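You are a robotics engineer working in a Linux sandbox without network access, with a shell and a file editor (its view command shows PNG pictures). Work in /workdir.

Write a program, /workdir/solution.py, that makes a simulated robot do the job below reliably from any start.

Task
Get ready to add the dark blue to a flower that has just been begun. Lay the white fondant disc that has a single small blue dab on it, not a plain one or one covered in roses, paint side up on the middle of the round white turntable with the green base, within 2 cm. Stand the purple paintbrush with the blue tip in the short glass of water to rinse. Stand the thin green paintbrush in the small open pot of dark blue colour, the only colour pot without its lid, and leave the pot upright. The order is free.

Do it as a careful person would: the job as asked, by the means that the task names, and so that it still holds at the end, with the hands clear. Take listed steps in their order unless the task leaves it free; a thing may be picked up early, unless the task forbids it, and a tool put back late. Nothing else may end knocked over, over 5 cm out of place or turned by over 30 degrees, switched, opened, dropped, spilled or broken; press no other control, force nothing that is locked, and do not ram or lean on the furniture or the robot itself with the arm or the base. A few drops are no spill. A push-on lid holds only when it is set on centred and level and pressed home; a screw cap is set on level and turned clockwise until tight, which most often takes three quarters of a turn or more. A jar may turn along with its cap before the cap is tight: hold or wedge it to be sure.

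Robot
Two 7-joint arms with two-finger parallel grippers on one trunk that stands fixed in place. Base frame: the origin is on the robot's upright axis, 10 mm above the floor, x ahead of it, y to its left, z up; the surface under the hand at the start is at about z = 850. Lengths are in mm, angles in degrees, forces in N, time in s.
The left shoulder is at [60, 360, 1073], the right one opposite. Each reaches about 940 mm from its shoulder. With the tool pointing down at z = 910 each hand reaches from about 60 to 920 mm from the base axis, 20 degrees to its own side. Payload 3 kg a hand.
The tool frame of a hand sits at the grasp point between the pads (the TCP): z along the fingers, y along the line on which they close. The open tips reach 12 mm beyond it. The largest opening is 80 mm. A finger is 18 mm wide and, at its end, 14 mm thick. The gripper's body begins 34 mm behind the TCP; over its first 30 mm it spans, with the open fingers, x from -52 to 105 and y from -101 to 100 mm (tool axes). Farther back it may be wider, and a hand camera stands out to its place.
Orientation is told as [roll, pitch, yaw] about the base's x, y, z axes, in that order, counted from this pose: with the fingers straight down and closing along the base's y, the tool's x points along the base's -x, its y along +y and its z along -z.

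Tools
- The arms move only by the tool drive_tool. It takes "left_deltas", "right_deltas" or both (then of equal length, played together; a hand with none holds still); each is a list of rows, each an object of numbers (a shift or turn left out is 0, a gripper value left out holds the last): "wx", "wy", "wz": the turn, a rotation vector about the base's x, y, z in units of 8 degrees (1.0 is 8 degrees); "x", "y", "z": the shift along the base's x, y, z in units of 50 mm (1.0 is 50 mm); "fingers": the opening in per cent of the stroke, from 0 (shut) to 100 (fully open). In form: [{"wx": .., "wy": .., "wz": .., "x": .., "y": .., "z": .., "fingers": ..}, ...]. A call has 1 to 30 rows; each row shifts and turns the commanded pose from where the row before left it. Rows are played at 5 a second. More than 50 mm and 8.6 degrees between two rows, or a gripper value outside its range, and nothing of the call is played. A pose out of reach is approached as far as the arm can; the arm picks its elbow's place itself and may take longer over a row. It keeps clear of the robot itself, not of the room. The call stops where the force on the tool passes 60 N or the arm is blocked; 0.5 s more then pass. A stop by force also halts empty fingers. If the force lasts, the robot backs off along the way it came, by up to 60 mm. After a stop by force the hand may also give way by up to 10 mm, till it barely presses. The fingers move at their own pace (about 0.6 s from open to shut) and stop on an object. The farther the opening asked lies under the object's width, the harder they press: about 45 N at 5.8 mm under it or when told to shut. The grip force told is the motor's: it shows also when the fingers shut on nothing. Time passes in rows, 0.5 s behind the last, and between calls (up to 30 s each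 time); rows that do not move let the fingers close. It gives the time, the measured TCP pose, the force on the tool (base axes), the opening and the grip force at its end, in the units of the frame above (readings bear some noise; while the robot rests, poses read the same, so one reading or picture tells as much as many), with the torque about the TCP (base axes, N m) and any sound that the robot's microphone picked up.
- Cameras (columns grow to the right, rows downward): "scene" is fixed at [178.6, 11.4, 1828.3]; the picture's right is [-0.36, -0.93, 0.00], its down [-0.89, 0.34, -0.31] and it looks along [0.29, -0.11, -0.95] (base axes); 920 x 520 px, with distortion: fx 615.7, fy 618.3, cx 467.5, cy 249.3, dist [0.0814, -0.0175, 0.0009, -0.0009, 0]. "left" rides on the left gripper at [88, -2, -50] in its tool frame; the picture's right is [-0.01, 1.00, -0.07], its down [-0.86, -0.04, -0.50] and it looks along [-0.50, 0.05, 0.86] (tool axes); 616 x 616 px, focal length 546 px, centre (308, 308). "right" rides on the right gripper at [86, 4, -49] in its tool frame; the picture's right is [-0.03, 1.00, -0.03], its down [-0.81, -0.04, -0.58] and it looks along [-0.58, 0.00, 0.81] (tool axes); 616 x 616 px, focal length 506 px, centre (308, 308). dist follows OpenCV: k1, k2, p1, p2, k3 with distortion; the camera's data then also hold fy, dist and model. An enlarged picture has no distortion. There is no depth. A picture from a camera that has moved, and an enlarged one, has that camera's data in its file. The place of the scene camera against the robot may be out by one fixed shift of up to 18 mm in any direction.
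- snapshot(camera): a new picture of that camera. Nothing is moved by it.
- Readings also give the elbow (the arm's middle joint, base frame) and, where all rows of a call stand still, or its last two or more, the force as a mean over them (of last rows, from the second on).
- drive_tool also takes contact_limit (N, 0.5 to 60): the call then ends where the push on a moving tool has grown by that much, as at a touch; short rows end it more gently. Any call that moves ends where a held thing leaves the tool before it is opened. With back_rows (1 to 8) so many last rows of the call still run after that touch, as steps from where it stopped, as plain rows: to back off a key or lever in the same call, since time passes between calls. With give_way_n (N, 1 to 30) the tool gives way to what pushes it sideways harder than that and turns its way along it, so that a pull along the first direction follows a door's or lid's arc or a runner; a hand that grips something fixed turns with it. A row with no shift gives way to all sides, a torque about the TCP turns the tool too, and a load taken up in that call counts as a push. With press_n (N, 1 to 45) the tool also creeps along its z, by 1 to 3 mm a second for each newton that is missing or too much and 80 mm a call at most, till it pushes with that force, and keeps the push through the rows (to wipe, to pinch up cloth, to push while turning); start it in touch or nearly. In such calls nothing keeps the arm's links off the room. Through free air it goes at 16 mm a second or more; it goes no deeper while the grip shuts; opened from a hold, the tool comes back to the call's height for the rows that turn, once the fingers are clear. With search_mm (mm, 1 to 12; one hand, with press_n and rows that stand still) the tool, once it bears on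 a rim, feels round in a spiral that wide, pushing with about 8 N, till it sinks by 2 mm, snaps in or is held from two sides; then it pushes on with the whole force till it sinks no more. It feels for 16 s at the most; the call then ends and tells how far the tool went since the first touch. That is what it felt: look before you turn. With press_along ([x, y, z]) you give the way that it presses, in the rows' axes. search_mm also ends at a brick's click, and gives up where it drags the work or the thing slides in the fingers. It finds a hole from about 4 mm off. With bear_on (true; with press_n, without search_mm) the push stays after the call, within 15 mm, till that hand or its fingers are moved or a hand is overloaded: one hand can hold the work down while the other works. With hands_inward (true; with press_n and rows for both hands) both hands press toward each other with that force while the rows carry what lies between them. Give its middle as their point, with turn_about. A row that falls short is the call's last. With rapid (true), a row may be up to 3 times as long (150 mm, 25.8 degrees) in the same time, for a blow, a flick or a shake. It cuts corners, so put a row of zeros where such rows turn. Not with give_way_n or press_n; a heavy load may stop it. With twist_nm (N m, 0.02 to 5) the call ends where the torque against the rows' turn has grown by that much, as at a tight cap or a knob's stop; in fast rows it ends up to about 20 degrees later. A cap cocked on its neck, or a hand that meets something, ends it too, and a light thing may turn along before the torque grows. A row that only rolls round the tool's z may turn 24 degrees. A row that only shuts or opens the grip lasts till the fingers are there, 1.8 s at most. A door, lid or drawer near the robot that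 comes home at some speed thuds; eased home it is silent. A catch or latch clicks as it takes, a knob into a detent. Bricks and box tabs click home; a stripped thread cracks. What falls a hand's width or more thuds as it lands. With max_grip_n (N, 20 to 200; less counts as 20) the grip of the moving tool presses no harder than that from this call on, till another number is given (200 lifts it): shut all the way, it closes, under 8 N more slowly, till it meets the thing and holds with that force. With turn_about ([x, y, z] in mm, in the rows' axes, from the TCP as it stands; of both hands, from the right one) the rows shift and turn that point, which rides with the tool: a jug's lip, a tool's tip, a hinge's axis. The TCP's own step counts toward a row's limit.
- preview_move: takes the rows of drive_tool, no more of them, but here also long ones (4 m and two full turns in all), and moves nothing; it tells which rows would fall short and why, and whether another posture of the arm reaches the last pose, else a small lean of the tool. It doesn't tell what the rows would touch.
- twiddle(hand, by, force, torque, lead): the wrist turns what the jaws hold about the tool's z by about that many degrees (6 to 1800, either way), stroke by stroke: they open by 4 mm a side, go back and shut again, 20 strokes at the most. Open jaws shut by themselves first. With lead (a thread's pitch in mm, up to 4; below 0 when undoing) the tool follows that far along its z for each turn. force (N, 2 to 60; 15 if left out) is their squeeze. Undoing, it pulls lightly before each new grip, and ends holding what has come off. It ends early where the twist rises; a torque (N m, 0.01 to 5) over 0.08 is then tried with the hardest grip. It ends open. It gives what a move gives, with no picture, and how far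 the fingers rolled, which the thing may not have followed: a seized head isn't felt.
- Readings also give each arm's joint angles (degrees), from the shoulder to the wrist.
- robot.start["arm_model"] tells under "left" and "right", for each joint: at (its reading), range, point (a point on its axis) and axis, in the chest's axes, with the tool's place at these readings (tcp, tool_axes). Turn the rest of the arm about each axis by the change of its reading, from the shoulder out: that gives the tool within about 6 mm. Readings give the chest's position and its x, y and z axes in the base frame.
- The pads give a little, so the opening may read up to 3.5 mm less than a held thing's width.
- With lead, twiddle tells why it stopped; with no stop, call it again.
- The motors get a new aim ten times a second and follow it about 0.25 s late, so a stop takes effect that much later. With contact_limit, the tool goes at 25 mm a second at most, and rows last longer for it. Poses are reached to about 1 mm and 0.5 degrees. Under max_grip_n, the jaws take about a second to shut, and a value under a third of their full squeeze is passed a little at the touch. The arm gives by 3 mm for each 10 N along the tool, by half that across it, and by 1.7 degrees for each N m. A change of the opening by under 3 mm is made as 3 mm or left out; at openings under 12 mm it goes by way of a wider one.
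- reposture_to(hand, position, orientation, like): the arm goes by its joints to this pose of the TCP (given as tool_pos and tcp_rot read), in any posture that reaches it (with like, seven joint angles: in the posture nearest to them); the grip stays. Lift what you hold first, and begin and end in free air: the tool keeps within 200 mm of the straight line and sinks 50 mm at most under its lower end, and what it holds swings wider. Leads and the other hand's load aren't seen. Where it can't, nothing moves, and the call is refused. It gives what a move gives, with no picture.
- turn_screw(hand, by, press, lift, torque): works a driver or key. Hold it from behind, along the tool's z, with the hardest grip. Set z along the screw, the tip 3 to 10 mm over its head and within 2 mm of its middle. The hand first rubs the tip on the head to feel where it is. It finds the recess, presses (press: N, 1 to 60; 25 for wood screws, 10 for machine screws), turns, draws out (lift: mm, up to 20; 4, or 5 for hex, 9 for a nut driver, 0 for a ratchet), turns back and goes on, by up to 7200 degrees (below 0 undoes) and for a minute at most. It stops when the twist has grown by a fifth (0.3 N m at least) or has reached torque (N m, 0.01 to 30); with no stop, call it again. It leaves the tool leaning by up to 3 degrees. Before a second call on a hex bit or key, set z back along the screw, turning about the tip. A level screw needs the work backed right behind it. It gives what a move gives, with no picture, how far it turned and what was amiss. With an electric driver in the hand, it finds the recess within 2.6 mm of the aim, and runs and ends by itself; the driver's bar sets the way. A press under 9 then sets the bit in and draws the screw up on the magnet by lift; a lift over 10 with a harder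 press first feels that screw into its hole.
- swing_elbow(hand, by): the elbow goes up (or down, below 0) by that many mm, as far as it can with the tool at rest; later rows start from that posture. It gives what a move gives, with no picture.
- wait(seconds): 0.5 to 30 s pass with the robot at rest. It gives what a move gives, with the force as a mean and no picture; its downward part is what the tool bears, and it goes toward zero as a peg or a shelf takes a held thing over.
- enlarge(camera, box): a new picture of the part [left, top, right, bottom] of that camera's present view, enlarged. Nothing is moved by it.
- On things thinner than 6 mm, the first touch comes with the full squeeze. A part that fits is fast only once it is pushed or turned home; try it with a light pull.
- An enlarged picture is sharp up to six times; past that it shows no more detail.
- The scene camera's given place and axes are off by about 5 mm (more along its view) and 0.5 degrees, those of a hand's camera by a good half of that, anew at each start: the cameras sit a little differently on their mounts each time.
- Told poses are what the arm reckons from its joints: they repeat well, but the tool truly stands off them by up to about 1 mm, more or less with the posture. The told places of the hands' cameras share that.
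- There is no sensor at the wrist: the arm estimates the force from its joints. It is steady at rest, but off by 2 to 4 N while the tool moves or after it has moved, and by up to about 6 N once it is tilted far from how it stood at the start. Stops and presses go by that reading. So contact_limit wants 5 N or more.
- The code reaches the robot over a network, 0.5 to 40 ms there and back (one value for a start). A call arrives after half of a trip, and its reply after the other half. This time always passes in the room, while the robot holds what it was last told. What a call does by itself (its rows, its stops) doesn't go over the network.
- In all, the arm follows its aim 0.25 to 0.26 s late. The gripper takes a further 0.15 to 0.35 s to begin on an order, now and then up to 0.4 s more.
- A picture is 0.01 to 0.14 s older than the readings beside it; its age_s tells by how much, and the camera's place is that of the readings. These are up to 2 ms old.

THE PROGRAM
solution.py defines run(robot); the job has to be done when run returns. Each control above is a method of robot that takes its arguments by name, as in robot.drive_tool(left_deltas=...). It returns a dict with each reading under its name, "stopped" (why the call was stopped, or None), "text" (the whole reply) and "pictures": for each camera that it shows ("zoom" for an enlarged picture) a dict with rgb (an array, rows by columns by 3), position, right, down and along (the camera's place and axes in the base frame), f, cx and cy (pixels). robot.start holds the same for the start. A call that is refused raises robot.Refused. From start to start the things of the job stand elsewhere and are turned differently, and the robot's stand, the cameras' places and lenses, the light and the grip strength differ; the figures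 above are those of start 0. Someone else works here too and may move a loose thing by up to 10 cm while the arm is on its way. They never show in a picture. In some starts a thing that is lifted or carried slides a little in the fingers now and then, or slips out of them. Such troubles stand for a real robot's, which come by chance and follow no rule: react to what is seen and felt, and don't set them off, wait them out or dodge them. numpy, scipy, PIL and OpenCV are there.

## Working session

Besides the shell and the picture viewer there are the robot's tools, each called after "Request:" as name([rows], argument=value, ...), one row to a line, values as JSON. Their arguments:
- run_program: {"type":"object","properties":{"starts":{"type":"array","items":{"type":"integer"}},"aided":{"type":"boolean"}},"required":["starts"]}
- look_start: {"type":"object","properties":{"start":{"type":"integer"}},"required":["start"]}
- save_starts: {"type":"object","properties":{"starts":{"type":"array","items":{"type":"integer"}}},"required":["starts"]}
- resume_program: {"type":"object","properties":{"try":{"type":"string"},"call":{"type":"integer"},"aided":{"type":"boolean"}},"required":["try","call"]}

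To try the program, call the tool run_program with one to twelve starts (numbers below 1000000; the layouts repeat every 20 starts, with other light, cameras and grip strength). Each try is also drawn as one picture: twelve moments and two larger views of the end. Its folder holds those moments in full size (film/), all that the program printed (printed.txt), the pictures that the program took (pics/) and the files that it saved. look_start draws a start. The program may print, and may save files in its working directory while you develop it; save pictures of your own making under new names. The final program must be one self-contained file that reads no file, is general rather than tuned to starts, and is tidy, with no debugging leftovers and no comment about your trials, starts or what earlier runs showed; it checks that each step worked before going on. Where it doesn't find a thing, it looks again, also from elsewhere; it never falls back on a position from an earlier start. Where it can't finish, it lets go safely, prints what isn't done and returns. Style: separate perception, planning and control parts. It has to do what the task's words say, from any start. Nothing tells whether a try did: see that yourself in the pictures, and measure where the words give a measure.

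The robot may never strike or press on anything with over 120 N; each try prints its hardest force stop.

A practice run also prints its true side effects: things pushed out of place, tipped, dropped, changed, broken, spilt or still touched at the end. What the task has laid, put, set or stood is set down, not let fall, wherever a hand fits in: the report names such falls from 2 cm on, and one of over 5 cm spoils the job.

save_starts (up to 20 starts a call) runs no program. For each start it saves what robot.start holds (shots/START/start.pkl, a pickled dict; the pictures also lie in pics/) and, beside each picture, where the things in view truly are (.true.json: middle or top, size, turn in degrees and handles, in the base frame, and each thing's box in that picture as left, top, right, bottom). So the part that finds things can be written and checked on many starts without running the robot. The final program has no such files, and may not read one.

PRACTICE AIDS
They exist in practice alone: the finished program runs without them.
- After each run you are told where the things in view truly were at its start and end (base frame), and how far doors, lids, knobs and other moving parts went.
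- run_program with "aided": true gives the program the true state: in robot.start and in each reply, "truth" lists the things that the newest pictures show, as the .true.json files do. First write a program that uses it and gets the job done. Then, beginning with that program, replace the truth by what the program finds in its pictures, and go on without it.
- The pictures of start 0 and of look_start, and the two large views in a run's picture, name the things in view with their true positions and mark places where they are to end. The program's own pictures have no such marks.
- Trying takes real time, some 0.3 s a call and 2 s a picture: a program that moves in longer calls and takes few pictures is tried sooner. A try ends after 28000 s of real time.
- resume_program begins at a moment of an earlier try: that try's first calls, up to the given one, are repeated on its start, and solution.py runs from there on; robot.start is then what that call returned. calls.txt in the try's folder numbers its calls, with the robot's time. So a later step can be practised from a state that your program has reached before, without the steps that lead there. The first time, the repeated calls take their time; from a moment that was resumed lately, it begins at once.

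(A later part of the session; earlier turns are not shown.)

```bash
cd /workdir && cat src/60_control.py src/50_plan.py
```

```text
# =============================================================================
# Control
# =============================================================================

class Trouble(Exception):
    """A step did not work out."""


class Impossible(Trouble):
    """Trying the same again would not help."""


class Rig:
    """The robot's moves, grips and pictures, in terms of poses."""

    ROWS_PER_SECOND = 5
    TOUCH_FORCE = 6.0
    GUARD_FORCE = 9.0
    SOFT_GRIP = 5.0          # holds fondant without denting it
    FONDANT_STIFFNESS = 2.0  # newtons for each millimetre of squeeze

    def __init__(self, robot):
        self.robot = robot
        self.reading = robot.start
        self.calibration = Calibration()

    def pose(self, hand):
        attitude = Rotation.from_euler("xyz", self.reading[hand + "_tcp_rot"], degrees=True).as_matrix()
        return Pose(np.array(self.reading[hand + "_tool_pos"], float), attitude @ TOOL_DOWN)

    def opening(self, hand):
        return self.reading[hand + "_gripper_width"]

    def grip_force(self, hand):
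        return self.reading[hand + "_finger_force"]

    def view(self, camera, picture=None):
        picture = picture or self.robot.snapshot(camera=camera)["pictures"][camera]
        hand = (self.pose(camera), self.opening(camera)) if camera in HANDS else ()
        return self.calibration.apply(View(camera, picture, *hand))

    def drive(self, hand, rows, **options):
        """Play the rows; tell why they stopped early, if they did."""
        for first in range(0, len(rows), 30):
            try:
                self.reading = self.robot.drive_tool(**{hand + "_deltas": rows[first:first + 30]}, **options)
            except self.robot.Refused as refusal:
                raise Trouble(f"a move was refused: {refusal}") from refusal
            if self.reading["stopped"]:
                return self.reading["stopped"]
        return None

    @staticmethod
    def rows_through(poses):
        steps = [np.r_[(b.origin - a.origin) / 50, turn_between(a.axes, b.axes) / 8] for a, b in zip(poses, poses[1:])]
        return [dict(zip(("x", "y", "z", "wx", "wy", "wz"), step.tolist())) for step in steps]

    def move(self, hand, arm, way, speed, guarded=False):
        """Go through the poses, easing in and out of each leg, and check the arrival."""
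        poses = [self.pose(hand)]
        for end in way:
            length, turning = np.linalg.norm(end.origin - poses[-1].origin), arm.turning(poses[-1], end)
            if length > 0.2 or turning > 0.3:
                count = int(max(length * self.ROWS_PER_SECOND / speed, turning / min(8.0, 2 + speed / 30))) + 1
                paces = np.r_[0.5, np.ones(count - 1), 0.5]
                poses += arm.between(poses[-1], end, np.cumsum(paces) / count)
        options = {"contact_limit": self.GUARD_FORCE} if guarded else {}
        stopped = self.drive(hand, self.rows_through(poses) + [{}], **options)
        now = self.pose(hand)
        if np.linalg.norm(now.origin - way[-1].origin) > 3.5 or np.linalg.norm(turn_between(now.axes, way[-1].axes)) > 2.5:
            raise Trouble(stopped or f"the {hand} hand fell short of its pose")

    def touch_down(self, hand, z):
        """Creep down until the fingers touch, which has to be at about that height of the tool."""
        pace = 0.6
        for _ in range(3):
            count = max(1, int((self.pose(hand).origin[2] - z + 6) / pace))
            touched = self.drive(hand, [{"z": -pace / 50}] * count, contact_limit=self.TOUCH_FORCE)
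            over = self.pose(hand).origin[2] - z
            if over < -4.5 and not touched:
                raise Trouble("the fingers met nothing where a surface was expected")
            if over < 2.5:
                return
        raise Trouble("the fingers met something on the way down")

    def nudge_up(self, hand, by):
        self.drive(hand, [{"z": by / 50}])

    def set_opening(self, hand, opening):
        self.drive(hand, [{"fingers": float(np.clip(100 * opening / FULL_OPENING, 0, 100))}])

    def grip(self, hand, opening=0.0):
        self.set_opening(hand, opening)
        self.drive(hand, [{}])

    def release(self, hand, opening):
        for _ in range(3):
            self.set_opening(hand, opening)
            if self.opening(hand) > opening - 3:
                return
        raise Trouble(f"the {hand} fingers do not open")

    def grip_softly(self, hand, width):
        """Close by feel on something soft.  The jaws make small steps badly, so each try starts well open."""
        opening = width - 1.5
        for _ in range(6):
            self.grip(hand, opening)
            missing = self.SOFT_GRIP - self.grip_force(hand)
            if missing < 1.6:
                return True
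            opening -= min(2.0, missing / self.FONDANT_STIFFNESS)
            self.set_opening(hand, opening + 10)
        return False


@dataclass
class Layout:
    """What is known of the table: the job's things by kind, other things, and unnamed relief."""
    table_z: float = ROUGH_TABLE_Z
    things: dict = field(default_factory=dict)
    others: list = field(default_factory=list)
    clutter: np.ndarray = field(default_factory=lambda: np.zeros((0, 3)))
    bare: np.ndarray = field(default_factory=lambda: np.zeros((0, 3)))

    def balls(self, without=()):
        things = [thing for kind, thing in self.things.items() if kind not in without] + self.others
        return np.concatenate([np.zeros((0, 4))] + [thing.balls() for thing in things])

    def set_relief(self, raised, bare):
        for thing in self.things.values():
            if isinstance(thing, Round) and thing.kind is not DISC:
                raised = raised[level_gap(raised, thing.centre) > thing.kind.girth + 20]
        self.clutter, self.bare = raised, bare


@dataclass
class Choice:
    """A pose for one hand and what it costs; with it, where the thing concerned will then be."""
    cost: float
    hand: str
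    pose: Pose
    outcome: object = None


def cheapest(choices):
    return min((c for c in choices if c and np.isfinite(c.cost)), key=lambda choice: choice.cost, default=None)


def shortfall(room, wanted, least):
    """Nothing with the wanted room, 1 with none, and infinite under the least."""
    return np.where(room < least, np.inf, np.maximum(1 - room / wanted, 0) ** 2)


def room_between(these, those):
    """The least gap between each set of balls in a stack and one other set."""
    if not these.shape[-2] or not len(those):
        return np.full(these.shape[:-2], np.inf)
    flat = these.reshape(-1, 4)
    gaps = (distance.cdist(flat[:, :3], those[:, :3]) - those[:, 3]).min(1) - flat[:, 3]
    return gaps.reshape(these.shape[:-1]).min(-1)


def room_for_boxes(poses, boxes, balls):
    """For each pose, the least gap between boxes in its frame and a set of balls."""
    boxes = np.array(boxes, float)
    middles, halves = boxes.mean(2)[:, None], np.ptp(boxes, axis=2)[:, None] / 2
    bounds = boxes[..., 0].min(0) - 45, boxes[..., 1].max(0) + 45
    room = []
    for pose in poses:
        local = pose.to_local(balls[:, :3])
        near = ((local + balls[:, 3:] > bounds[0]) & (local - balls[:, 3:] < bounds[1])).all(1)
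        beyond = np.abs(local[near] - middles) - halves
        gaps = np.linalg.norm(np.maximum(beyond, 0), axis=2) + np.minimum(beyond.max(2), 0) - balls[near, 3]
        room.append(gaps.min(initial=45.0))
    return np.array(room)


def grasp_pose(point, support_z, yaw, pitch):
    """Fingertips on the support round a point.  Pitch leans the hand so that its camera's side rises."""
    ahead = -heading(yaw)
    axes = axes_from(ahead * cos(pitch) + UP * sin(pitch), ahead * sin(pitch) - UP * cos(pitch))
    corner = np.clip(-pitch / 30, -1, 1) * (FINGER_HALF_WIDTH - 2)
    pad = axes @ [corner, 0, FINGER_REACH - 2]
    return Pose(at_height(point - pad, support_z + FINGER_REACH * cos(pitch) + FINGER_HALF_WIDTH * abs(sin(pitch))), axes)


def camera_pose(target, reach, yaw, slant):
    along = heading(yaw) * sin(slant) - UP * cos(slant)
    return Pose(target - reach * along, axes_from(heading(yaw + 90), along))


def standing_brush(kind, vessel, towards, lean, off_centre, over_floor=0.0):
    """A brush in a vessel, leaning towards a bearing and passing the mouth that far off its centre."""
    way = -(UP * cos(lean) + heading(towards) * sin(lean))
    depth = vessel.kind.height - vessel.kind.floor - over_floor
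    tip = vessel.centre + off_centre * heading(towards) + way * depth / cos(lean)
    return Brush(kind, tip - kind.head * way, way)


class Planner:
    """Chooses poses and ways by reach and by the room they leave."""

    BRUSH_OPENING = 18.0
    # A brush goes into a vessel by stages: (lean, distance off centre at the mouth, height of the tip over the bottom).
    # In the low pot it has to be let go just as it will rest, or it topples out over the rim.
    STAGES = {POT: ((20, 1.5, 46), (22, 1.5, 7), (36, POT.rest, 0)), GLASS: ((25, 14, 84), (25, 14, 1.5))}
    RESTING_LEAN = 37.0
    HOVER = 55.0
    RELAY_COST = 3.0
    SURVEY = ((520, 230, 470, 0, 16), (560, 130, 440, -85, 30), (620, 170, 430, -160, 8), (520, -40, 450, -40, 14))

    def __init__(self, arms, mounts, upper_sight, layout):
        self.arms, self.mounts, self.upper_sight, self.layout = arms, mounts, upper_sight, layout

    # ---- fixed poses

    def rest(self, hand):
        return Pose(self.arms[hand].shoulder + [240, 0, 160], TOOL_DOWN)

    def survey(self, hand, variant=0):
        """High views of the hand's half of the table and of the middle, from several sides."""
        side = self.arms[hand].side
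        shift = 70 * heading(120.0 * variant) if variant else np.zeros(3)
        poses = [camera_pose(np.array([x, side * y, self.layout.table_z]) + shift, reach, side * yaw, slant)
                 @ self.mounts[hand].inverse() for x, y, reach, yaw, slant in self.SURVEY]
        return [pose for pose, slack in zip(poses, self.arms[hand].solve(poses)[1]) if slack > 0]

    # ---- costs

    def robot_balls(self, hand):
        """The other arm at rest, and both arms' columns."""
        other = HANDS[1 - HANDS.index(hand)]
        spots = [(0, -60, -60), (0, 60, -60), (0, 0, -30), (90, 0, -70), (0, 0, -150), (0, 0, -240),
                 (90, -70, -210), (90, 70, -210), (220, 0, -210)]
        columns = [arm.shoulder - drop * UP for arm in self.arms.values() for drop in (0, 110, 220)]
        return np.concatenate([as_balls(self.rest(other).to_base(spots), 85), as_balls(np.array(columns), 95)])

    def rooms(self, hand, poses, opening, held=None, without=()):
        """Per pose: slack in the joints, and room at the fingers, the body, the wrist and the held thing."""
        joints, slack = self.arms[hand].solve(poses)
        balls = np.concatenate([self.layout.balls(without), self.robot_balls(hand)])
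        wrists = []
        for pose, points in zip(poses, joints):
            back = pose.to_base([(0, 0, -180), (0, 0, -245)])
            hinge = 70 * unit(np.cross(pose.axes[:, 2], points[5] - back[0]))
            forearm = points[5] + 0.3 * (points[3] - points[5])
            wrists.append(as_balls(np.vstack([back, points[5] + hinge, points[5] - hinge, forearm]), (52, 52, 62, 62, 70)))
        wrists = np.array(wrists)
        corners = np.concatenate([box_corners(box) for box in HAND_BODY])
        lowest = np.array([pose.to_base(corners)[:, 2].min() for pose in poses])
        outermost = np.maximum(np.abs(wrists[..., 1]) - WORK_AREA.y[1], wrists[..., 0] - WORK_AREA.x[1]) + wrists[..., 3]
        loads = np.array([held.carried(pose).balls() if held else np.zeros((0, 4)) for pose in poses])
        return {"slack": slack,
                "fingers": room_for_boxes(poses, finger_boxes(opening), balls),
                "body": np.minimum(room_for_boxes(poses, HAND_BODY, balls), lowest - self.layout.table_z),
                "wrist": np.minimum(room_between(wrists, balls), -outermost.max(1)),
                "load": room_between(loads, balls)}

    def costs(self, hand, poses, opening, held=None, without=()):
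        room = self.rooms(hand, poses, opening, held, without)
        unnamed = room_for_boxes(poses, list(HAND_BODY) + finger_boxes(opening), as_balls(self.layout.clutter, 0))
        return (2 * shortfall(room["slack"], 25, 2) + 6 * shortfall(room["fingers"], 14, 1.5)
                + 6 * shortfall(room["body"], 20, 4) + 4 * shortfall(room["wrist"], 40, 0)
                + 6 * shortfall(room["load"], 25, 8) + 5 * shortfall(np.maximum(unnamed, -5), 10, -np.inf))

    def standing_costs(self, hand, poses, opening, without):
        """The costs of poses that are reached from straight above."""
        stages = [pose.shifted(rise * UP) for rise in (0, 20, self.HOVER, 110) for pose in poses]
        return self.costs(hand, stages, opening, without=without).reshape(4, -1).max(0)

    def turn_costs(self, hand, start, poses):
        arm = self.arms[hand]
        yaws = arm.attitude(np.array([pose.origin for pose in poses]), np.array([pose.axes for pose in poses]))[1]
        return np.abs(yaws - arm.attitude(start.origin, start.axes)[1]) / 400

    # ---- looking

    def look(self, hand, start, target, opening, held=None, unlike=()):
        """A close view of a point, past what the hand holds and from another side than earlier views."""
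        poses, costs = [], []
        reaches = (200, 270) if isinstance(held, Brush) else (270, 340)
        tall = self.layout.balls()
        tall = tall[(tall[:, 2] > target[2] + 10) & (level_gap(tall, target) > 45)]
        for yaw, slant, reach in itertools.product(range(0, 360, 20), (14, 24, 34), reaches):
            camera = camera_pose(target, reach, yaw, slant)
            if held:
                camera.axes = camera.axes @ turn([0, 14, 0] if isinstance(held, Brush) else [-11, 0, 0])
            sight = as_balls(np.linspace(target, camera.origin, 14), 25)
            likeness = sum(np.exp(-np.linalg.norm(camera.origin - eye) / 80) for eye in unlike)
            poses.append(camera @ self.mounts[hand].inverse())
            costs.append(slant / 100 + reach / 250 + 2 * likeness + 0.5 * (room_between(sight, tall) < 0))
        costs = costs + self.costs(hand, poses, opening, held) + self.turn_costs(hand, start, poses)
        return cheapest(Choice(cost, hand, pose) for cost, pose in zip(costs, poses))

    # ---- ways

    def way(self, hand, start, end, opening, held=None):
        """Up, across and down: the lowest way that is clear, and that takes no load over a vessel."""
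        arm = self.arms[hand]
        vessels = [thing for kind, thing in self.layout.things.items() if held and kind in (GLASS, POT)]
        sideways = np.cross(UP, heading(bearing(end.origin - start.origin)))
        options = []
        for height, detour in itertools.product((115, 160, 210, 260) if held else (180, 230, 290), (0, 90, -90, 160, -160)):
            top = [Pose(at_height(pose.origin, max(pose.origin[2], self.layout.table_z + height)), pose.axes)
                   for pose in (start, end)]
            if detour:
                top.insert(1, arm.between(*top, [0.5])[0].shifted(detour * sideways))
            poses = [pose for a, b in zip(top, top[1:]) for pose in arm.between(a, b, np.linspace(0, 1, 16))]
            room = {part: gaps.min() for part, gaps in self.rooms(hand, poses, opening, held).items()}
            cost = 10 * (room.pop("slack") < 0) + 10 * shortfall(min(room.values()), 18, -np.inf)
            for vessel in vessels:
                gaps = level_gap([held.carried(pose).centre for pose in poses], vessel.centre)
                cost += gaps.min() < min(vessel.kind.girth + 45, gaps[0] - 5, gaps[-1] - 5)
            options.append((cost + 0.02 * len(options), top + [end]))
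            if cost < 0.02:
                break
        return min(options, key=lambda option: option[0])[1]

    # ---- taking

    def opening_for(self, kind):
        return FULL_OPENING if kind is DISC else self.BRUSH_OPENING

    def sight_margins(self, hand, held):
        """By what angles a held brush's collar and tip lie inside the hand's own view."""
        seen = self.mounts[hand].to_local([held.collar, held.tip])
        return self.upper_sight[hand] + np.degrees(np.arctan2(seen[:, 1], seen[:, 2]))

    def disc_grasps(self, disc, any_way):
        for yaw, pitch in itertools.product(range(0, 360, 6), (0, -12, 15, 30, 42) if any_way else (0, -12, 15)):
            yield abs(pitch) / 10, grasp_pose(disc.centre, disc.foot_z, yaw, pitch)

    def brush_grasps(self, hand, brush, any_way):
        """Grasps of the handle that keep the collar in view, or, just to move the brush, whatever holds it."""
        pitches = (-18, -8, 5, 15, 22, 30, 36, 44)
        if any_way:
            places = [(from_tip, -1) for from_tip in range(66, 144, 11)] + [(from_tip, 1) for from_tip in range(32, 122, 11)]
            for (from_tip, sense), pitch in itertools.product(places, pitches):
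                yield (abs(pitch - 15) / 40 + abs(from_tip - 76) / 60,
                       grasp_pose(brush.point(from_tip), brush.foot_z, bearing(sense * brush.way), pitch))
            return
        for from_tip, pitch in itertools.product(range(74, 130, 6), pitches):
            pose = grasp_pose(brush.point(from_tip), brush.foot_z, bearing(-brush.way), pitch)
            collar_margin, tip_margin = self.sight_margins(hand, brush.carried(pose.inverse()))
            yield (abs(pitch - 30) / 40 + abs(from_tip - 92) / 60 + shortfall(collar_margin, 8, 3)
                   + np.clip(-tip_margin / 20, 0, 0.3), pose)

    def grasps(self, hand, thing, any_way):
        """The clear ways for that hand to take the thing where it lies, the cheapest first."""
        options = self.disc_grasps(thing, any_way) if thing.kind is DISC else self.brush_grasps(hand, thing, any_way)
        costs, poses = zip(*options)
        without = (thing.kind, TURNTABLE) if thing.foot_z > self.layout.table_z + 30 else (thing.kind,)
        costs = costs + self.standing_costs(hand, poses, self.opening_for(thing.kind), without)
        return [Choice(costs[index], hand, poses[index]) for index in np.argsort(costs) if np.isfinite(costs[index])]

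    def grasp_to_deliver(self, thing):
        """The cheapest grasp, counted together with the delivery that follows it."""
        best = None
        for hand in HANDS:
            tried = []
            for grasp in self.grasps(hand, thing, any_way=False):
                held = thing.carried(grasp.pose.inverse())
                if best and grasp.cost + 0.2 > best.cost:
                    break
                if any(np.allclose(held.centre, centre, atol=0.1) for centre in tried):
                    continue
                tried.append(held.centre)
                put = self.delivery(hand, grasp.pose, held)
                if put:
                    best = cheapest([best, Choice(grasp.cost + put.cost, hand, grasp.pose, put.outcome)])
        return best

    def grasp_for(self, thing):
        """A grasp that allows the delivery, or, where that is too tight, one to move the thing: it has no outcome."""
        direct = self.grasp_to_deliver(thing)
        if direct and direct.cost < self.RELAY_COST:
            return direct
        loose = cheapest(grasp for hand in HANDS for grasp in self.grasps(hand, thing, any_way=True)[:1])
        aside = loose and self.set_aside(loose.hand, loose.pose, thing.carried(loose.pose.inverse()))
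        onward = aside and self.grasp_to_deliver(aside.outcome)
        return cheapest([direct, onward and replace(loose, cost=loose.cost + onward.cost + self.RELAY_COST)])

    # ---- putting

    def laid(self, grasp, held, spot, support_z, step):
        """Poses that lay the held thing on a spot as it lay when taken, but for a turn about the upright."""
        lying = held.carried(grasp)
        centre = at_height(spot, lying.centre[2] - lying.foot_z + support_z)
        turned = [turn(UP * angle) @ grasp.axes for angle in range(0, 360, step)]
        return [Pose(centre - axes @ held.centre, axes) for axes in turned]

    def delivery(self, hand, grasp, held):
        """The pose in which to let go of the held thing at its destination."""
        place = self.layout.things[DESTINATION[held.kind]]
        if isinstance(held, Brush):
            return self.insertion(hand, grasp, held, place)
        poses = self.laid(grasp, held, place.centre, place.centre[2], 15)
        costs = self.standing_costs(hand, poses, FULL_OPENING, (DISC, TURNTABLE)) + self.turn_costs(hand, grasp, poses)
        return cheapest(Choice(cost, hand, pose, held.carried(pose)) for cost, pose in zip(costs, poses))

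    def inserted(self, held, vessel, towards):
        """The poses for the stages of a held brush, from over the vessel's mouth down to its bottom."""
        poses = []
        for lean, off_centre, over_floor in self.STAGES[vessel.kind]:
            brush = standing_brush(held.kind, vessel, towards, lean, off_centre, over_floor)
            wanted = axes_from(brush.way, heading(towards) * cos(lean) - UP * sin(lean))
            axes = wanted @ axes_from(held.way, unit(np.cross(held.way, [0, 1, 0]))).T
            poses.append(Pose(brush.tip - axes @ held.tip, axes))
        return poses

    def insertion(self, hand, grasp, held, vessel):
        """The best bearing for the brush to lean to: clear for the hand, and out of the way afterwards."""
        bearings = range(0, 360, 20)
        stages = list(zip(*(self.inserted(held, vessel, towards) for towards in bearings)))
        down = stages[-1]
        poses = [pose for stage in stages for pose in stage] + [pose.backed(self.HOVER) for pose in down]
        costs = self.costs(hand, poses, self.BRUSH_OPENING, without=(held.kind,)).reshape(-1, len(down)).max(0)
        resting = [standing_brush(held.kind, vessel, towards, self.RESTING_LEAN, vessel.kind.rest) for towards in bearings]
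        shafts = np.array([brush.balls()[6:] for brush in resting])
        costs += 3 * shortfall(room_between(shafts, self.layout.balls((held.kind, vessel.kind))), 40, 0)
        costs += self.turn_costs(hand, grasp, down)
        for kind, thing in self.layout.things.items():
            if kind not in (held.kind, vessel.kind, DISC, TURNTABLE):
                costs += 1.5 * shortfall(level_gap(shafts[:, -1], thing.centre), 220, 0)
        return cheapest(Choice(cost, hand, pose, brush) for cost, pose, brush in zip(costs, down, resting))

    def set_aside(self, hand, grasp, held):
        """A pose in which to lay the held thing on bare table, roomy and in easy reach of both arms."""
        layout = self.layout
        spots = Grid((380, 660), (-240, 240), 20).points(layout.table_z).reshape(-1, 3)
        crowd = np.concatenate([layout.balls((held.kind,))[:, :3], layout.clutter, [[0, 0, 0]]])
        room = distance.cdist(spots[:, :2], crowd[:, :2]).min(1)
        bareness = (distance.cdist(spots, layout.bare) < 60).sum(1)
        spot_costs = 4 * shortfall(room, 160, 45) + level_gap(spots, (470, 0)) / 200 + shortfall(bareness, 150, 20)
        choices = []
        for index in np.argsort(spot_costs)[:12:3]:
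            poses = self.laid(grasp, held, spots[index], layout.table_z, 30)
            lying = [held.carried(pose) for pose in poses]
            gaps = room_between(np.array([thing.balls() for thing in lying]) * [1, 1, 0, 1], as_balls(crowd * [1, 1, 0], 0))
            costs = (spot_costs[index] + 3 * shortfall(gaps, 80, 8) + self.turn_costs(hand, grasp, poses)
                     + self.standing_costs(hand, poses, self.opening_for(held.kind), (held.kind,)))
            choices += [Choice(cost, hand, pose, thing) for cost, pose, thing in zip(costs, poses, lying)]
        return cheapest(choices)

    def brush_order(self, kinds):
        """The order in which the first brush, once it stands, hinders the second least."""
        def cost(order):
            layout = replace(self.layout, things=dict(self.layout.things))
            planner, total = Planner(self.arms, self.mounts, self.upper_sight, layout), 0.0
            for kind in order:
                known = kind in layout.things and DESTINATION[kind] in layout.things
                choice = known and planner.grasp_for(layout.things[kind])
                total += choice.cost if choice else 20.0
                if choice and choice.outcome:
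                    layout.things[kind] = choice.outcome
            return total

        return list(min(itertools.permutations(kinds), key=cost)) if len(kinds) > 1 else list(kinds)
```

```bash
cd /workdir && cat src/00_head.py src/10_geometry.py src/15_things.py src/40_arm.py src/35_checks.py
```

```text
"""Lay the dabbed fondant disc on the turntable, stand the purple brush in the
water glass and the green brush in the open colour pot.

Parts: geometry, perception (calibration and finding things), planning (arm
model, clearances, choice of grasps), control (moves and grips) and the job,
which looks, acts, checks and tries again.  Lengths are in mm, angles in degrees.
"""
import itertools
from contextlib import suppress
from dataclasses import dataclass, field, replace
from functools import cached_property

import cv2
import numpy as np
from scipy import ndimage, optimize
from scipy.spatial import distance
from scipy.spatial.transform import Rotation


# =============================================================================
# Geometry
# =============================================================================

UP = np.array([0.0, 0.0, 1.0])
TOOL_DOWN = np.diag([-1.0, 1.0, -1.0])
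HANDS = ("left", "right")


def unit(v):
    return v / np.linalg.norm(v, axis=-1, keepdims=True)


def sin(angle):
    return np.sin(np.radians(angle))


def cos(angle):
    return np.cos(np.radians(angle))


def heading(angle):
    """The level unit vector(s) at that angle from the base's x."""
    return np.stack([cos(angle), sin(angle), np.zeros(np.shape(angle))], -1)


def bearing(v):
    return np.degrees(np.arctan2(v[..., 1], v[..., 0]))


def wrap(angle):
    return (angle + 180.0) % 360.0 - 180.0


def level_gap(a, b):
    return np.linalg.norm((np.asarray(a)[..., :2] - np.asarray(b)[..., :2]), axis=-1)


def at_height(point, z):
    return np.array([point[0], point[1], z], float)


def turn(vector):
    """The rotation matrix of a rotation vector."""
    return Rotation.from_rotvec(vector, degrees=True).as_matrix()


def turn_between(start, end):
    return Rotation.from_matrix(end @ np.swapaxes(start, -1, -2)).as_rotvec(degrees=True)


def axes_from(x, z):
    return np.column_stack([x, np.cross(z, x), z])


def tool_axes(lean, yaw):
    """The tool pointing down, turned by yaw, then leant by a level rotation vector."""
    return turn(lean) @ turn(UP * yaw) @ TOOL_DOWN


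def lean_and_yaw(axes):
    """The inverse of tool_axes, for one orientation or a stack of them."""
    side = np.cross(-UP, axes[..., 2])
    size = np.linalg.norm(side, axis=-1, keepdims=True)
    lean = side / np.maximum(size, 1e-9) * np.degrees(np.arctan2(size, -axes[..., 2:, 2]))
    return lean, bearing(-(turn(-lean) @ axes)[..., 0])


def box_corners(box):
    return np.array(list(itertools.product(*box)), float)


def ring_points(centre, radii, count=120):
    """Points on level circles, as an array of angles by radii."""
    return centre + heading(np.arange(count) * 360 / count)[:, None] * np.reshape(radii, (-1, 1))


def as_balls(points, radius):
    return np.column_stack([points, np.broadcast_to(radius, len(points))])


@dataclass
class Pose:
    """A frame: its origin and its axes (as columns)."""
    origin: np.ndarray
    axes: np.ndarray

    def to_base(self, points):
        return np.asarray(points) @ self.axes.T + self.origin

    def to_local(self, points):
        return (np.asarray(points) - self.origin) @ self.axes

    def shifted(self, shift):
        return Pose(self.origin + shift, self.axes)

    def backed(self, by):
        """This pose drawn back along its own z."""
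        return self.shifted(-by * self.axes[:, 2])

    def inverse(self):
        return Pose(-self.origin @ self.axes, self.axes.T)

    def __matmul__(self, other):
        return Pose(self.to_base(other.origin), self.axes @ other.axes)


# The hand as boxes ((x from, to), (y from, to), (z from, to)) in the tool frame.
FINGER_REACH = 12.0
FINGER_HALF_WIDTH = 9.0
FULL_OPENING = 80.0
HAND_BODY = (
    ((-22, 22), (-102, 102), (-60, -34)),
    ((-32, 32), (-104, 104), (-110, -60)),
    ((-53, -22), (-19, 19), (-90, -47)),
    ((74, 118), (-24, 24), (-90, -46)),
    ((22, 80), (-10, 10), (-105, -70)),
    ((-46, 46), (-92, 92), (-155, -105)),
)


def finger_boxes(opening):
    boxes = []
    for side in (-1, 1):
        for thickness, half_width, z in ((14, FINGER_HALF_WIDTH, (-8, FINGER_REACH)), (27, 11, (-34, -8))):
            y = sorted((side * opening / 2, side * (opening / 2 + thickness)))
            boxes.append(((-half_width, half_width), tuple(y), z))
    return boxes


# =============================================================================
# The things of the job
# =============================================================================

@dataclass(frozen=True)
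class RoundKind:
    name: str
    radius: float        # of the circle that shows at its top
    height: float
    girth: float         # its largest radius
    floor: float = 0.0   # of a vessel: the height of its bottom inside
    rest: float = 0.0    # of a vessel: how far off centre a brush that leans on the rim passes the mouth


@dataclass(frozen=True)
class BrushKind:
    name: str
    hue: float           # the direction of the handle's tint (see View.tint)
    bristle_hue: float
    head: float          # the length of ferrule and bristles
    ferrule: float = 27.3
    handle: float = 114.5


BLUE, ORANGE = 142.0, -58.0
DISC = RoundKind("dabbed disc", 34.5, 4.0, 35.5)
PLAIN_DISC = replace(DISC, name="other disc")
TURNTABLE = RoundKind("turntable", 79.0, 50.0, 80.0)
GLASS = RoundKind("water glass", 33.7, 80.0, 35.5, floor=8.0, rest=28.0)
POT = RoundKind("open colour pot", 13.5, 36.0, 18.0, floor=2.0, rest=8.2)
PURPLE_BRUSH = BrushKind("purple brush", 43.0, BLUE, 35.0)
GREEN_BRUSH = BrushKind("green brush", -154.0, ORANGE, 38.0)
OTHER_BRUSHES = (BrushKind("pink brush", 18.0, ORANGE, 44.0), BrushKind("orange brush", ORANGE, ORANGE, 40.0))
BRUSH_RADIUS = 3.7
DESTINATION = {DISC: TURNTABLE, PURPLE_BRUSH: GLASS, GREEN_BRUSH: POT}


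@dataclass
class Round:
    """A round thing, told by the middle of its top."""
    kind: RoundKind
    centre: np.ndarray
    score: float = 1.0

    @property
    def foot_z(self):
        return self.centre[2] - self.kind.height

    def carried(self, pose):
        return replace(self, centre=pose.to_base(self.centre))

    def shifted(self, shift):
        return replace(self, centre=self.centre + shift)

    def same_as(self, other, within):
        return level_gap(self.centre, other.centre) < within

    def balls(self):
        """Its top and wall as rows of x, y, z, radius."""
        circles = [(self.kind.girth, depth) for depth in np.arange(0, self.kind.height, 16)]
        circles += [(radius, 0) for radius in np.arange(self.kind.girth - 16, 0, -16)]
        return as_balls(np.concatenate([ring_points(self.centre - depth * UP, radius, int(radius * 0.7) + 3)[:, 0]
                                        for radius, depth in circles]), 0.5)


@dataclass
class Brush:
    """A brush, told by its collar (where handle and ferrule meet) and the way to its tip."""
    kind: BrushKind
    collar: np.ndarray
    way: np.ndarray
    score: float = 1.0

    def point(self, from_tip):
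        return self.collar + np.multiply.outer(self.kind.head - np.asarray(from_tip), self.way)

    @property
    def length(self):
        return self.kind.head + self.kind.handle

    @property
    def tip(self):
        return self.point(0)

    @property
    def centre(self):
        return self.point(self.length / 2)

    @property
    def foot_z(self):
        return self.centre[2] - BRUSH_RADIUS

    def carried(self, pose):
        return replace(self, collar=pose.to_base(self.collar), way=pose.axes @ self.way)

    def shifted(self, shift):
        return replace(self, collar=self.collar + shift)

    def same_as(self, other, within):
        return level_gap(self.centre, other.centre) < within and self.way @ other.way > 0.9

    def balls(self):
        return as_balls(self.point(np.linspace(0, self.length, 20)), BRUSH_RADIUS)


# =============================================================================
# Planning
# =============================================================================

class Arm:
    """The kinematics of one arm, worked out for many poses at once with the elbow up."""

    FREE_JOINTS = [0, 1, 3, 4, 5, 6]
    LEAST_ELBOW_BEND = 38.0
    LEAST_WRIST_BEND = 12.0

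    def __init__(self, model, chest):
        self.at = np.array(model["at"])
        self.limits = np.array(model["range"])
        self.limits[3, 0] = self.LEAST_ELBOW_BEND
        self.limits[5, 0] = self.LEAST_WRIST_BEND
        self.points = chest.to_base(model["point"])
        self.directions = unit(np.array(model["axis"]) @ chest.axes.T)
        self.tool = chest @ Pose(np.array(model["tcp"]), np.array(model["tool_axes"]).T)
        self.shoulder = self.points[0]
        self.side = np.sign(self.shoulder[1])
        self.wrist_depth = -self.tool.to_local(self.points[5])[2]
        self.shoulder_sense = np.sign(self.directions[0, 2])
        self.roll_sense = -np.sign(self.directions[6] @ self.tool.axes[:, 2])

    def forward(self, joints):
        """Joint points, joint axes, tool origins and tool axes for rows of joint angles."""
        rotation = np.tile(np.eye(3), (len(joints), 1, 1))
        shift = np.zeros((len(joints), 3))
        points, directions = [], []
        for point, direction, angle in zip(self.points, self.directions, (joints - self.at).T):
            points.append(rotation @ point + shift)
            directions.append(rotation @ direction)
            rotation = rotation @ turn(angle[:, None] * direction)
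            shift = points[-1] - rotation @ point
        return (np.stack(points, 1), np.stack(directions, 1),
                rotation @ self.tool.origin + shift, rotation @ self.tool.axes)

    def swing(self, origins, axes):
        """The bearing of the wrist from the shoulder."""
        return bearing(origins - self.wrist_depth * axes[..., 2] - self.shoulder)

    def attitude(self, origins, axes):
        """Lean and yaw, with the yaw counted the way round that the last joint can turn."""
        lean, yaw = lean_and_yaw(axes)
        middle = self.swing(origins, axes) + self.roll_sense * self.limits[6].mean()
        return lean, middle + wrap(yaw - middle)

    def solve(self, poses):
        """For each pose the joint points and the least angle left to a limit (< 0: out of reach)."""
        origins = np.array([pose.origin for pose in poses])
        axes = np.array([pose.axes for pose in poses])
        swing = self.swing(origins, axes)
        joints = np.tile([0.0, 10.0, 0.0, 115.0, 0.0, 60.0, 0.0], (len(poses), 1))
        joints[:, 0] = self.shoulder_sense * swing
        joints[:, 6] = self.roll_sense * (self.attitude(origins, axes)[1] - swing)
        for _ in range(14):
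            points, directions, tcp, tool = self.forward(joints)
            miss = np.hstack([(origins - tcp) / 300, np.radians(turn_between(tool, axes))])
            rates = np.concatenate([np.cross(directions, tcp[:, None] - points) / 300, directions], 2)
            rates = rates[:, self.FREE_JOINTS]
            step = np.linalg.solve(rates @ rates.transpose(0, 2, 1) + 0.002 * np.eye(6), rates @ miss[..., None])
            step = np.degrees(step[..., 0])
            joints[:, self.FREE_JOINTS] += step / np.maximum(1, np.abs(step).max(1, keepdims=True) / 20)
        slack = np.minimum(joints - self.limits[:, 0], self.limits[:, 1] - joints).min(1)
        return points, np.where(np.linalg.norm(miss, axis=1) < 0.004, slack, -90.0)

    def between(self, start, end, fractions):
        """Poses on the way from start to end."""
        (lean0, yaw0), (lean1, yaw1) = (self.attitude(pose.origin, pose.axes) for pose in (start, end))
        return [Pose(start.origin + f * (end.origin - start.origin),
                     tool_axes(lean0 + f * (lean1 - lean0), yaw0 + f * (yaw1 - yaw0))) for f in fractions]

    def turning(self, start, end):
        """How far the tool turns, at most, on the way from start to end."""
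        (lean0, yaw0), (lean1, yaw1) = (self.attitude(pose.origin, pose.axes) for pose in (start, end))
        return np.linalg.norm(lean1 - lean0) + abs(yaw1 - yaw0)


# =============================================================================
# Perception: checks at close range
# =============================================================================

@dataclass
class Trace:
    """Where a brush's collar and the root of its bristles show, counted from where the collar is expected."""
    collar: float
    root: float = None


class BrushStrip:
    """A hand's view of a brush between or just beyond its own fingers, straightened along that brush."""

    ALONG = np.arange(-115, 55, 0.25)
    ASIDE = np.arange(-16, 16, 0.1)
    LEAST_COLOUR = 0.08

    def __init__(self, view, brush):
        self.kind = brush.kind
        self.across = unit(np.cross(view.tool.axes[:, 2], brush.way))
        self.tint, seen = strip(view, view.tint, brush.collar, brush.way, self.across, self.ALONG, self.ASIDE)
        self.seen = seen[:, np.abs(self.ASIDE) < 7].all(1)
        colour = (self.tint @ heading(self.kind.hue)[:2]) * self.seen[:, None]
        flank = ndimage.uniform_filter1d(colour, 20, axis=1)
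        ridge = ndimage.uniform_filter1d(colour, 60, axis=1) - (np.roll(flank, 55, 1) + np.roll(flank, -55, 1)) / 2
        self.column = np.argmax(np.sqrt(np.clip(ridge, 0, 1)).sum(0) * (np.abs(self.ASIDE) < 9))
        self.handle = np.clip(ridge[:, self.column], 0, np.sort(ridge[:, self.column])[-40])

    def offset(self):
        """How far to the side the handle shows, if it does."""
        shows = self.handle[self.seen & (self.ALONG < 0)] > self.LEAST_COLOUR
        return self.ASIDE[self.column] * self.across if shows.sum() > max(24, 0.6 * len(shows)) else None

    def step(self, profile, rows, around, reach):
        """The place within reach where the profile rises most, if that is distinct and in view."""
        rise = np.convolve(profile, np.r_[np.ones(rows), -np.ones(rows)] / rows, "same")
        rise *= np.abs(self.ALONG - around) < reach
        row = rise.argmax()
        distinct = rise[row] > self.LEAST_COLOUR and rise[row - 1] and rise[row + 1]
        return self.ALONG[row] if distinct and self.seen[row - rows:row + 12].all() else None

    def trace(self):
        collar = self.step(-self.handle, 24, 0, 20)
        if collar is None:
            return None
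        bristles = (self.tint @ heading(self.kind.bristle_hue)[:2])[:, self.column - 5:self.column + 6].mean(1)
        return Trace(collar, self.step(bristles, 10, collar + self.kind.ferrule, 0.25 * self.kind.ferrule))


def slipped_brush(eye, grip, brush, before, now):
    """The held brush after sliding through and turning about the grip, from two traces of it.

    All is in the tool frame.  A slide moves the collar across the picture; a turn takes the ferrule
    towards or away from the camera, which shows in its length."""
    def moved(slide, angle):
        swing = turn([0, angle, 0])
        return replace(brush, collar=grip + swing @ (brush.collar + slide * brush.way - grip), way=swing @ brush.way)

    def as_traced(point):
        normal = np.cross([0, 1, 0], brush.way)
        scale = (brush.collar - eye) @ normal / ((point - eye) @ normal)
        return (eye + scale * (point - eye) - brush.collar) @ brush.way

    def misses(slip):
        guess = moved(*slip)
        root = guess.collar + (before.root - before.collar) * guess.way
        return np.array([as_traced(guess.collar) - now.collar, as_traced(root) - now.root]) + before.collar

    slide = [now.collar - before.collar, 0.0]
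    if None in (before.root, now.root) or abs(misses(slide)[1]) < 1.1:
        return moved(*slide)
    return moved(*optimize.least_squares(misses, slide).x)


def find_standing_brush(views, kind, vessel):
    """The brush with its tip on the vessel's bottom and its shaft on the rim that two or more views agree on."""
    if len(views) < 2:
        return None
    shape = vessel.kind
    steps = np.linspace(-1, 1, 19) * (shape.girth + 6)
    tips = np.array([(x, y, shape.floor - shape.height) for x in steps for y in steps
                     if np.hypot(x, y) < shape.girth + 7])
    rests = ring_points(np.zeros(3), shape.rest, 90)
    ways = unit(tips - rests).reshape(-1, 3)
    tips = vessel.centre + np.tile(tips, (len(rests), 1))
    length = kind.head + kind.handle
    handles = tips[:, None] - ways[:, None] * np.linspace(0.4 * length, length - 4, 12)[:, None]
    shares = []
    for view in views:
        size = int(15 / view.pixel_size(vessel.centre))
        colour = blurred(colour_strength(view.tint, kind.hue), 1)
        thin = cv2.morphologyEx(colour, cv2.MORPH_TOPHAT, np.ones((size, size), np.uint8))
        shown, seen = view.sample(blurred(np.float32((thin > 0.08) & (colour > 0.06)), 1), handles)
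        shares.append((shown * seen).mean(1))
    share = np.min(shares, 0)
    best = share.argmax()
    return Brush(kind, tips[best] - kind.head * ways[best], ways[best], share[best]) if share[best] > 0.6 else None
```

```bash
cd /workdir/dev && cat tr.py sm.py recorder.py tracer.py build.sh && python3 tr.py 012_start4 104 122 && python3 tr.py 012_start5 100 116
```

```text
from cal import *
run,a,b=sys.argv[1],int(sys.argv[2]),int(sys.argv[3]); names=sys.argv[4:] or ['green liner brush','gel colour pot']
L=log(run)
for i in range(a,min(b+1,len(L))):
    n,k,r=L[i]
    h='left' if 'left_deltas' in k else 'right' if 'right_deltas' in k else None
    s=f'{i} {n[:5]} '
    if h: s+=f"{h[0]} t{r['clock']} p{r[h+'_tool_pos']} F{r[h+'_contact_force']} w{r[h+'_gripper_width']} g{r[h+'_finger_force']} {'STOP' if r['stopped'] else ''}"
    for nm in names:
        t=truth(r,nm) if r.get('truth') else None
        if t: s+=f" | {nm[:5]} {t['centre']} {t.get('foot_top_z')} y{t.get('yaw')} t{t.get('tilt')}"
    print(s)
from cal import *
def tb(t,k):
    u=S.heading(t['yaw'])*S.sin(t['tilt'])+S.UP*S.cos(t['tilt'])
    return S.Brush(k,np.array(t['centre'])+u*(k.handle-k.head)/2,u)
for d in sorted(sum((glob.glob(f'/workdir/runs/{a}*') for a in sys.argv[1:]),[]),key=lambda d:(d.split('_')[0],int(d.split('start')[1].split('_')[0]))):
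    run=d.split('/')[-1];L=log(run);o=[run];T={};prevw={};gmax=0;fmax=0
    for i,(n,k,r) in enumerate(L):
        old=dict(T)
        for t in (r.get('truth') or [])[::-1]:
            if not(t['name']=='gel colour pot' and t['centre'][0]>780):T[t['name']]=t
        if n!='drive_tool':continue
        h='left' if 'left_deltas' in k else 'right';w=r[h+'_gripper_width']
        fmax=max(fmax,np.linalg.norm(r[h+'_contact_force']))
        if w>50:gmax=max(gmax,r[h+'_finger_force'])
        if r['stopped'] and not(k.get('contact_limit')==6 and 'as much as' in r['stopped']) and 'fingers' not in k[h+'_deltas'][0]:o.append(f"[#{i} {r['stopped'][25:70]}]")
        if T and prevw.get(h,80)<9<w and old['green liner brush']['tilt']>130 and np.linalg.norm(np.array(r[h+'_tool_pos'])-old['green liner brush']['centre'])<60:
            t=old['green liner brush'];b=tb(t,S.GREEN_BRUSH);p=old['gel colour pot']
            o.append(f"rel L{180-t['tilt']} tip{S.level_gap(b.tip,p['centre']):.1f} z{b.tip[2]-p['foot_top_z'][0]:.1f} pt{p['tilt']}")
        prevw[h]=w
    if T:
        p0=truth(L[0][2],'gel colour pot');p=T['gel colour pot']
        o.append(f"| disc {S.level_gap(T['part-painted topper']['centre'],T['turntable plate']['centre']):.0f} green {180-T['green liner brush']['tilt']} purple {180-T['purple paintbrush']['tilt']}"+(f" pot {S.level_gap(p['centre'],p0['centre']):.0f}mm {S.wrap(p['yaw']-p0['yaw']):.0f}deg" if p0 else ''))
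    o.append(f"grip {gmax} F {fmax:.0f}")
    print(*o)
    for l in open(d+'/out.txt'):
        if not l.startswith(('  #','Done')):print('     ',l[:150].rstrip())


class _Recorder:
    def __init__(self, robot):
        self._r = robot; self.Refused = robot.Refused; self.start = robot.start
        self._f = open('log.pkl', 'wb'); self._put('start', {}, robot.start)
    def _put(self, name, k, r):
        import pickle
        pickle.dump((name, k, r), self._f); self._f.flush()
    def __getattr__(self, name):
        def call(**k):
            r = getattr(self._r, name)(**k); self._put(name, k, r); _state['n'] += 1; _state['clock'] = r.get('clock', _state['clock']); return r
        return call
_run = run
def run(robot):
    import contextlib, traceback
    with open('out.txt', 'w') as f, contextlib.redirect_stdout(f):
        try: _run(_Recorder(robot))
        except Exception: traceback.print_exc(file=f)
    print(''.join(l[:160] for l in open('out.txt') if not l.startswith('  #'))[-700:])


def _short(x):
    if isinstance(x, Choice): return f'Choice({x.cost:.2f},{x.hand},{_short(x.pose)},{bool(x.outcome)})'
    if isinstance(x, Pose):
        l, y = lean_and_yaw(x.axes); return f'P{x.origin.round(1).tolist()} tilt{np.linalg.norm(l):.0f} yaw{y:.0f}'
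    if isinstance(x, Round): return f'{x.kind.name}{x.centre.round(1).tolist()} s{x.score:.2f}'
    if isinstance(x, Brush): return f'{x.kind.name}{x.centre.round(1).tolist()} way{x.way.round(2).tolist()} s{x.score:.2f}'
    if isinstance(x, (RoundKind, BrushKind)): return x.name
    if isinstance(x, Trace): return f'Trace({x.collar},{x.root})'
    if isinstance(x, Hold): return f'Hold({_short(x.thing)} tip{getattr(x.thing,"tip",x.thing.centre).round(1).tolist()})'
    if isinstance(x, (np.ndarray, float)): return str(np.round(x, 1).tolist())
    if isinstance(x, (list, tuple)): return '[' + ','.join(_short(i) for i in x) + ']'
    return str(x) if x is None or isinstance(x, (str, int, bool, np.bool_)) else ''
_state = {'n': 0, 'clock': 0}
def _traced(name, f):
    def g(*a, **k):
        try: r = f(*a, **k)
        except Trouble as e:
            print(f"  #{_state['n']} {_state['clock']} {name} RAISED {str(e)[:150]}"); raise
        print(f"  #{_state['n']} {_state['clock']} {name}({' '.join(_short(i) for i in a[1:2])[:14]}) -> {_short(r)}"); return r
    return g
for _n in 'locate choose_grasp offset_in_sight grip_disc grip_brush trace_in_hand choose_delivery check_rim is_done set_aside let_go survey'.split():
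    if hasattr(Job, _n): setattr(Job, _n, _traced(_n, getattr(Job, _n)))
find_standing_brush = _traced('standing', find_standing_brush)
_fr = fit_ring
def fit_ring(view, kind, centre, reach=3.0, least_seen=0.55):
    r = _fr(view, kind, centre, reach, least_seen)
    if least_seen < 0.5: print(f"  #{_state['n']}   ring {kind.name} {r and ((r.centre - centre)[:2].round(1).tolist(), round(float(r.score), 2))}")
    return r
cd /workdir; cat src/*.py > solution.py; [ "$1" = log ] && cat dev/tracer.py dev/recorder.py >> solution.py; python3 -c "import ast;ast.parse(open('/workdir/solution.py').read())"; wc -l solution.py
104 snaps  | green [344.0, 188.0, 1011.0] [1001.0, 1022.0] y-165.0 t95 | gel c [323.0, 181.0, 882.0] [864.0, 900.0] y59.0 t0
105 drive l t189.8 p[302.2, 191.5, 1020.6] F[-0.2, 2.0, 1.4] w6.1 g49.5  | green [298.0, 193.0, 1002.0] [931.0, 1074.0] y2.0 t156 | gel c [323.0, 181.0, 882.0] [864.0, 900.0] y59.0 t0
106 drive l t190.9 p[298.7, 182.7, 1020.1] F[-0.4, 1.7, 2.1] w6.1 g50.1  | green [293.0, 183.0, 1002.0] [930.0, 1075.0] y0.0 t160 | gel c [323.0, 181.0, 882.0] [864.0, 900.0] y59.0 t0
107 snaps  | green [293.0, 183.0, 1002.0] [930.0, 1075.0] y0.0 t160 | gel c [323.0, 181.0, 882.0] [864.0, 900.0] y59.0 t0
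108 drive l t192.9 p[297.0, 182.3, 1001.7] F[0.3, 1.0, 2.7] w6.1 g49.9  | green [292.0, 182.0, 984.0] [911.0, 1056.0] y0.0 t159 | gel c [323.0, 181.0, 882.0] [864.0, 900.0] y59.0 t0
109 snaps  | green [292.0, 182.0, 984.0] [911.0, 1056.0] y0.0 t159 | gel c [323.0, 181.0, 882.0] [864.0, 900.0] y59.0 t0
110 snaps  | green [292.0, 182.0, 984.0] [911.0, 1056.0] y0.0 t159 | gel c [323.0, 181.0, 882.0] [864.0, 900.0] y59.0 t0
111 drive l t196.1 p[309.1, 182.0, 961.7] F[-0.6, 1.3, 1.7] w6.1 g50.7  | green [305.0, 182.0, 944.0] [872.0, 1015.0] y0.0 t157 | gel c [323.0, 181.0, 882.0] [864.0, 900.0] y59.0 t0
112 snaps  | green [305.0, 182.0, 944.0] [872.0, 1015.0] y0.0 t157 | gel c [323.0, 181.0, 882.0] [864.0, 900.0] y59.0 t0
113 snaps  | green [305.0, 182.0, 944.0] [872.0, 1015.0] y0.0 t157 | gel c [323.0, 181.0, 882.0] [864.0, 900.0] y59.0 t0
114 drive l t198.3 p[299.1, 181.1, 949.7] F[-0.6, 1.5, 2.0] w6.1 g49.8 STOP | green [295.0, 181.0, 932.0] [860.0, 1003.0] y0.0 t157 | gel c [315.0, 180.0, 885.0] [863.0, 907.0] y58.0 t10
115 drive l t202.4 p[299.2, 182.8, 1020.2] F[-1.1, 0.9, 1.0] w6.1 g50.2  | green [294.0, 183.0, 1002.0] [930.0, 1075.0] y0.0 t159 | gel c [309.0, 182.0, 953.0] [928.0, 979.0] y59.0 t21
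116 drive l t209.1 p[347.4, 184.7, 1022.8] F[1.0, 1.2, -0.2] w6.1 g49.7  | green [343.0, 199.0, 1011.0] [1001.0, 1020.0] y-176.0 t94 | gel c [321.0, 246.0, 1002.0] [978.0, 1027.0] y-154.0 t91
117 drive l t210.2 p[348.3, 175.6, 1023.2] F[-1.5, -0.6, 0.3] w6.1 g50.4  | green [343.0, 190.0, 1011.0] [999.0, 1022.0] y-169.0 t95 | gel c [318.0, 234.0, 1001.0] [977.0, 1025.0] y-149.0 t90
118 snaps  | green [343.0, 190.0, 1011.0] [999.0, 1022.0] y-169.0 t95 | gel c [318.0, 234.0, 1001.0] [977.0, 1025.0] y-149.0 t90
119 drive l t216.5 p[387.4, 162.5, 1080.0] F[1.1, 0.6, -2.4] w6.1 g49.9  | green [397.0, 160.0, 1063.0] [1027.0, 1100.0] y33.0 t115 | gel c [442.0, 161.0, 1036.0] [1007.0, 1065.0] y78.0 t73
120 snaps  | green [397.0, 160.0, 1063.0] [1027.0, 1100.0] y33.0 t115 | gel c [442.0, 161.0, 1036.0] [1007.0, 1065.0] y78.0 t73
121 snaps  | green [397.0, 160.0, 1063.0] [1027.0, 1100.0] y33.0 t115 | gel c [442.0, 161.0, 1036.0] [1007.0, 1065.0] y78.0 t73
122 drive l t223.6 p[455.7, 221.5, 1233.5] F[-1.1, 0.2, -0.5] w6.1 g49.9  | green [442.0, 224.0, 1220.0] [1204.0, 1236.0] y145.0 t99 | gel c [393.0, 237.0, 1206.0] [1181.0, 1231.0] y-102.0 t90
100 drive l t184.7 p[357.0, 238.0, 1020.7] F[0.3, -0.2, -1.3] w6.0 g67.7  | green [352.0, 239.0, 1003.0] [931.0, 1075.0] y3.0 t157 | gel c [382.0, 248.0, 880.0] [862.0, 898.0] y131.0 t0
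101 drive l t185.8 p[355.7, 247.0, 1021.2] F[-0.4, 0.9, -1.6] w6.0 g67.1  | green [350.0, 247.0, 1004.0] [931.0, 1076.0] y0.0 t160 | gel c [382.0, 248.0, 880.0] [862.0, 898.0] y131.0 t0
102 snaps  | green [350.0, 247.0, 1004.0] [931.0, 1076.0] y0.0 t160 | gel c [382.0, 248.0, 880.0] [862.0, 898.0] y131.0 t0
103 drive l t188.0 p[355.3, 248.0, 999.5] F[-0.1, 1.4, -1.2] w6.0 g66.3  | green [350.0, 248.0, 982.0] [909.0, 1054.0] y0.0 t159 | gel c [382.0, 248.0, 880.0] [862.0, 898.0] y131.0 t0
104 snaps  | green [350.0, 248.0, 982.0] [909.0, 1054.0] y0.0 t159 | gel c [382.0, 248.0, 880.0] [862.0, 898.0] y131.0 t0
105 snaps  | green [350.0, 248.0, 982.0] [909.0, 1054.0] y0.0 t159 | gel c [382.0, 248.0, 880.0] [862.0, 898.0] y131.0 t0
106 drive l t191.3 p[367.3, 248.3, 959.8] F[0.8, -0.4, -1.7] w6.0 g67.0  | green [363.0, 248.0, 942.0] [870.0, 1014.0] y0.0 t158 | gel c [382.0, 248.0, 880.0] [862.0, 898.0] y131.0 t0
107 snaps  | green [362.0, 248.0, 942.0] [870.0, 1014.0] y0.0 t158 | gel c [382.0, 248.0, 880.0] [862.0, 898.0] y131.0 t0
108 snaps  | green [362.0, 248.0, 942.0] [870.0, 1014.0] y0.0 t158 | gel c [382.0, 248.0, 880.0] [862.0, 898.0] y131.0 t0
109 drive l t193.4 p[358.5, 248.0, 947.6] F[-1.4, -0.6, -1.9] w6.0 g67.5 STOP | green [354.0, 248.0, 930.0] [859.0, 1002.0] y0.0 t157 | gel c [374.0, 248.0, 883.0] [860.0, 906.0] y129.0 t13
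110 drive l t197.6 p[355.8, 247.1, 1021.6] F[0.0, 0.8, -2.8] w6.0 g67.1  | green [351.0, 247.0, 1004.0] [933.0, 1076.0] y0.0 t157 | gel c [369.0, 248.0, 957.0] [930.0, 983.0] y128.0 t23
111 drive l t204.2 p[406.2, 247.6, 1015.3] F[1.4, -0.5, -3.3] w6.0 g67.0  | green [403.0, 260.0, 1002.0] [988.0, 1017.0] y168.0 t98 | gel c [382.0, 305.0, 992.0] [967.0, 1017.0] y-153.0 t88
112 drive l t205.3 p[407.5, 238.7, 1015.5] F[-1.1, -0.4, -2.6] w6.0 g67.3  | green [404.0, 250.0, 1003.0] [986.0, 1019.0] y179.0 t99 | gel c [379.0, 294.0, 991.0] [966.0, 1017.0] y-146.0 t87
113 snaps  | green [404.0, 250.0, 1003.0] [986.0, 1019.0] y179.0 t99 | gel c [379.0, 294.0, 991.0] [966.0, 1017.0] y-146.0 t87
114 drive l t212.0 p[368.9, 259.1, 1017.4] F[-1.2, -0.2, -1.8] w6.0 g66.7  | green [362.0, 252.0, 1003.0] [973.0, 1032.0] y-83.0 t109 | gel c [338.0, 211.0, 982.0] [954.0, 1010.0] y-18.0 t78
115 snaps  | green [362.0, 252.0, 1002.0] [973.0, 1032.0] y-83.0 t109 | gel c [338.0, 211.0, 982.0] [954.0, 1010.0] y-18.0 t78
116 snaps  | green [362.0, 252.0, 1002.0] [973.0, 1031.0] y-83.0 t109 | gel c [338.0, 211.0, 982.0] [954.0, 1010.0] y-17.0 t78
```

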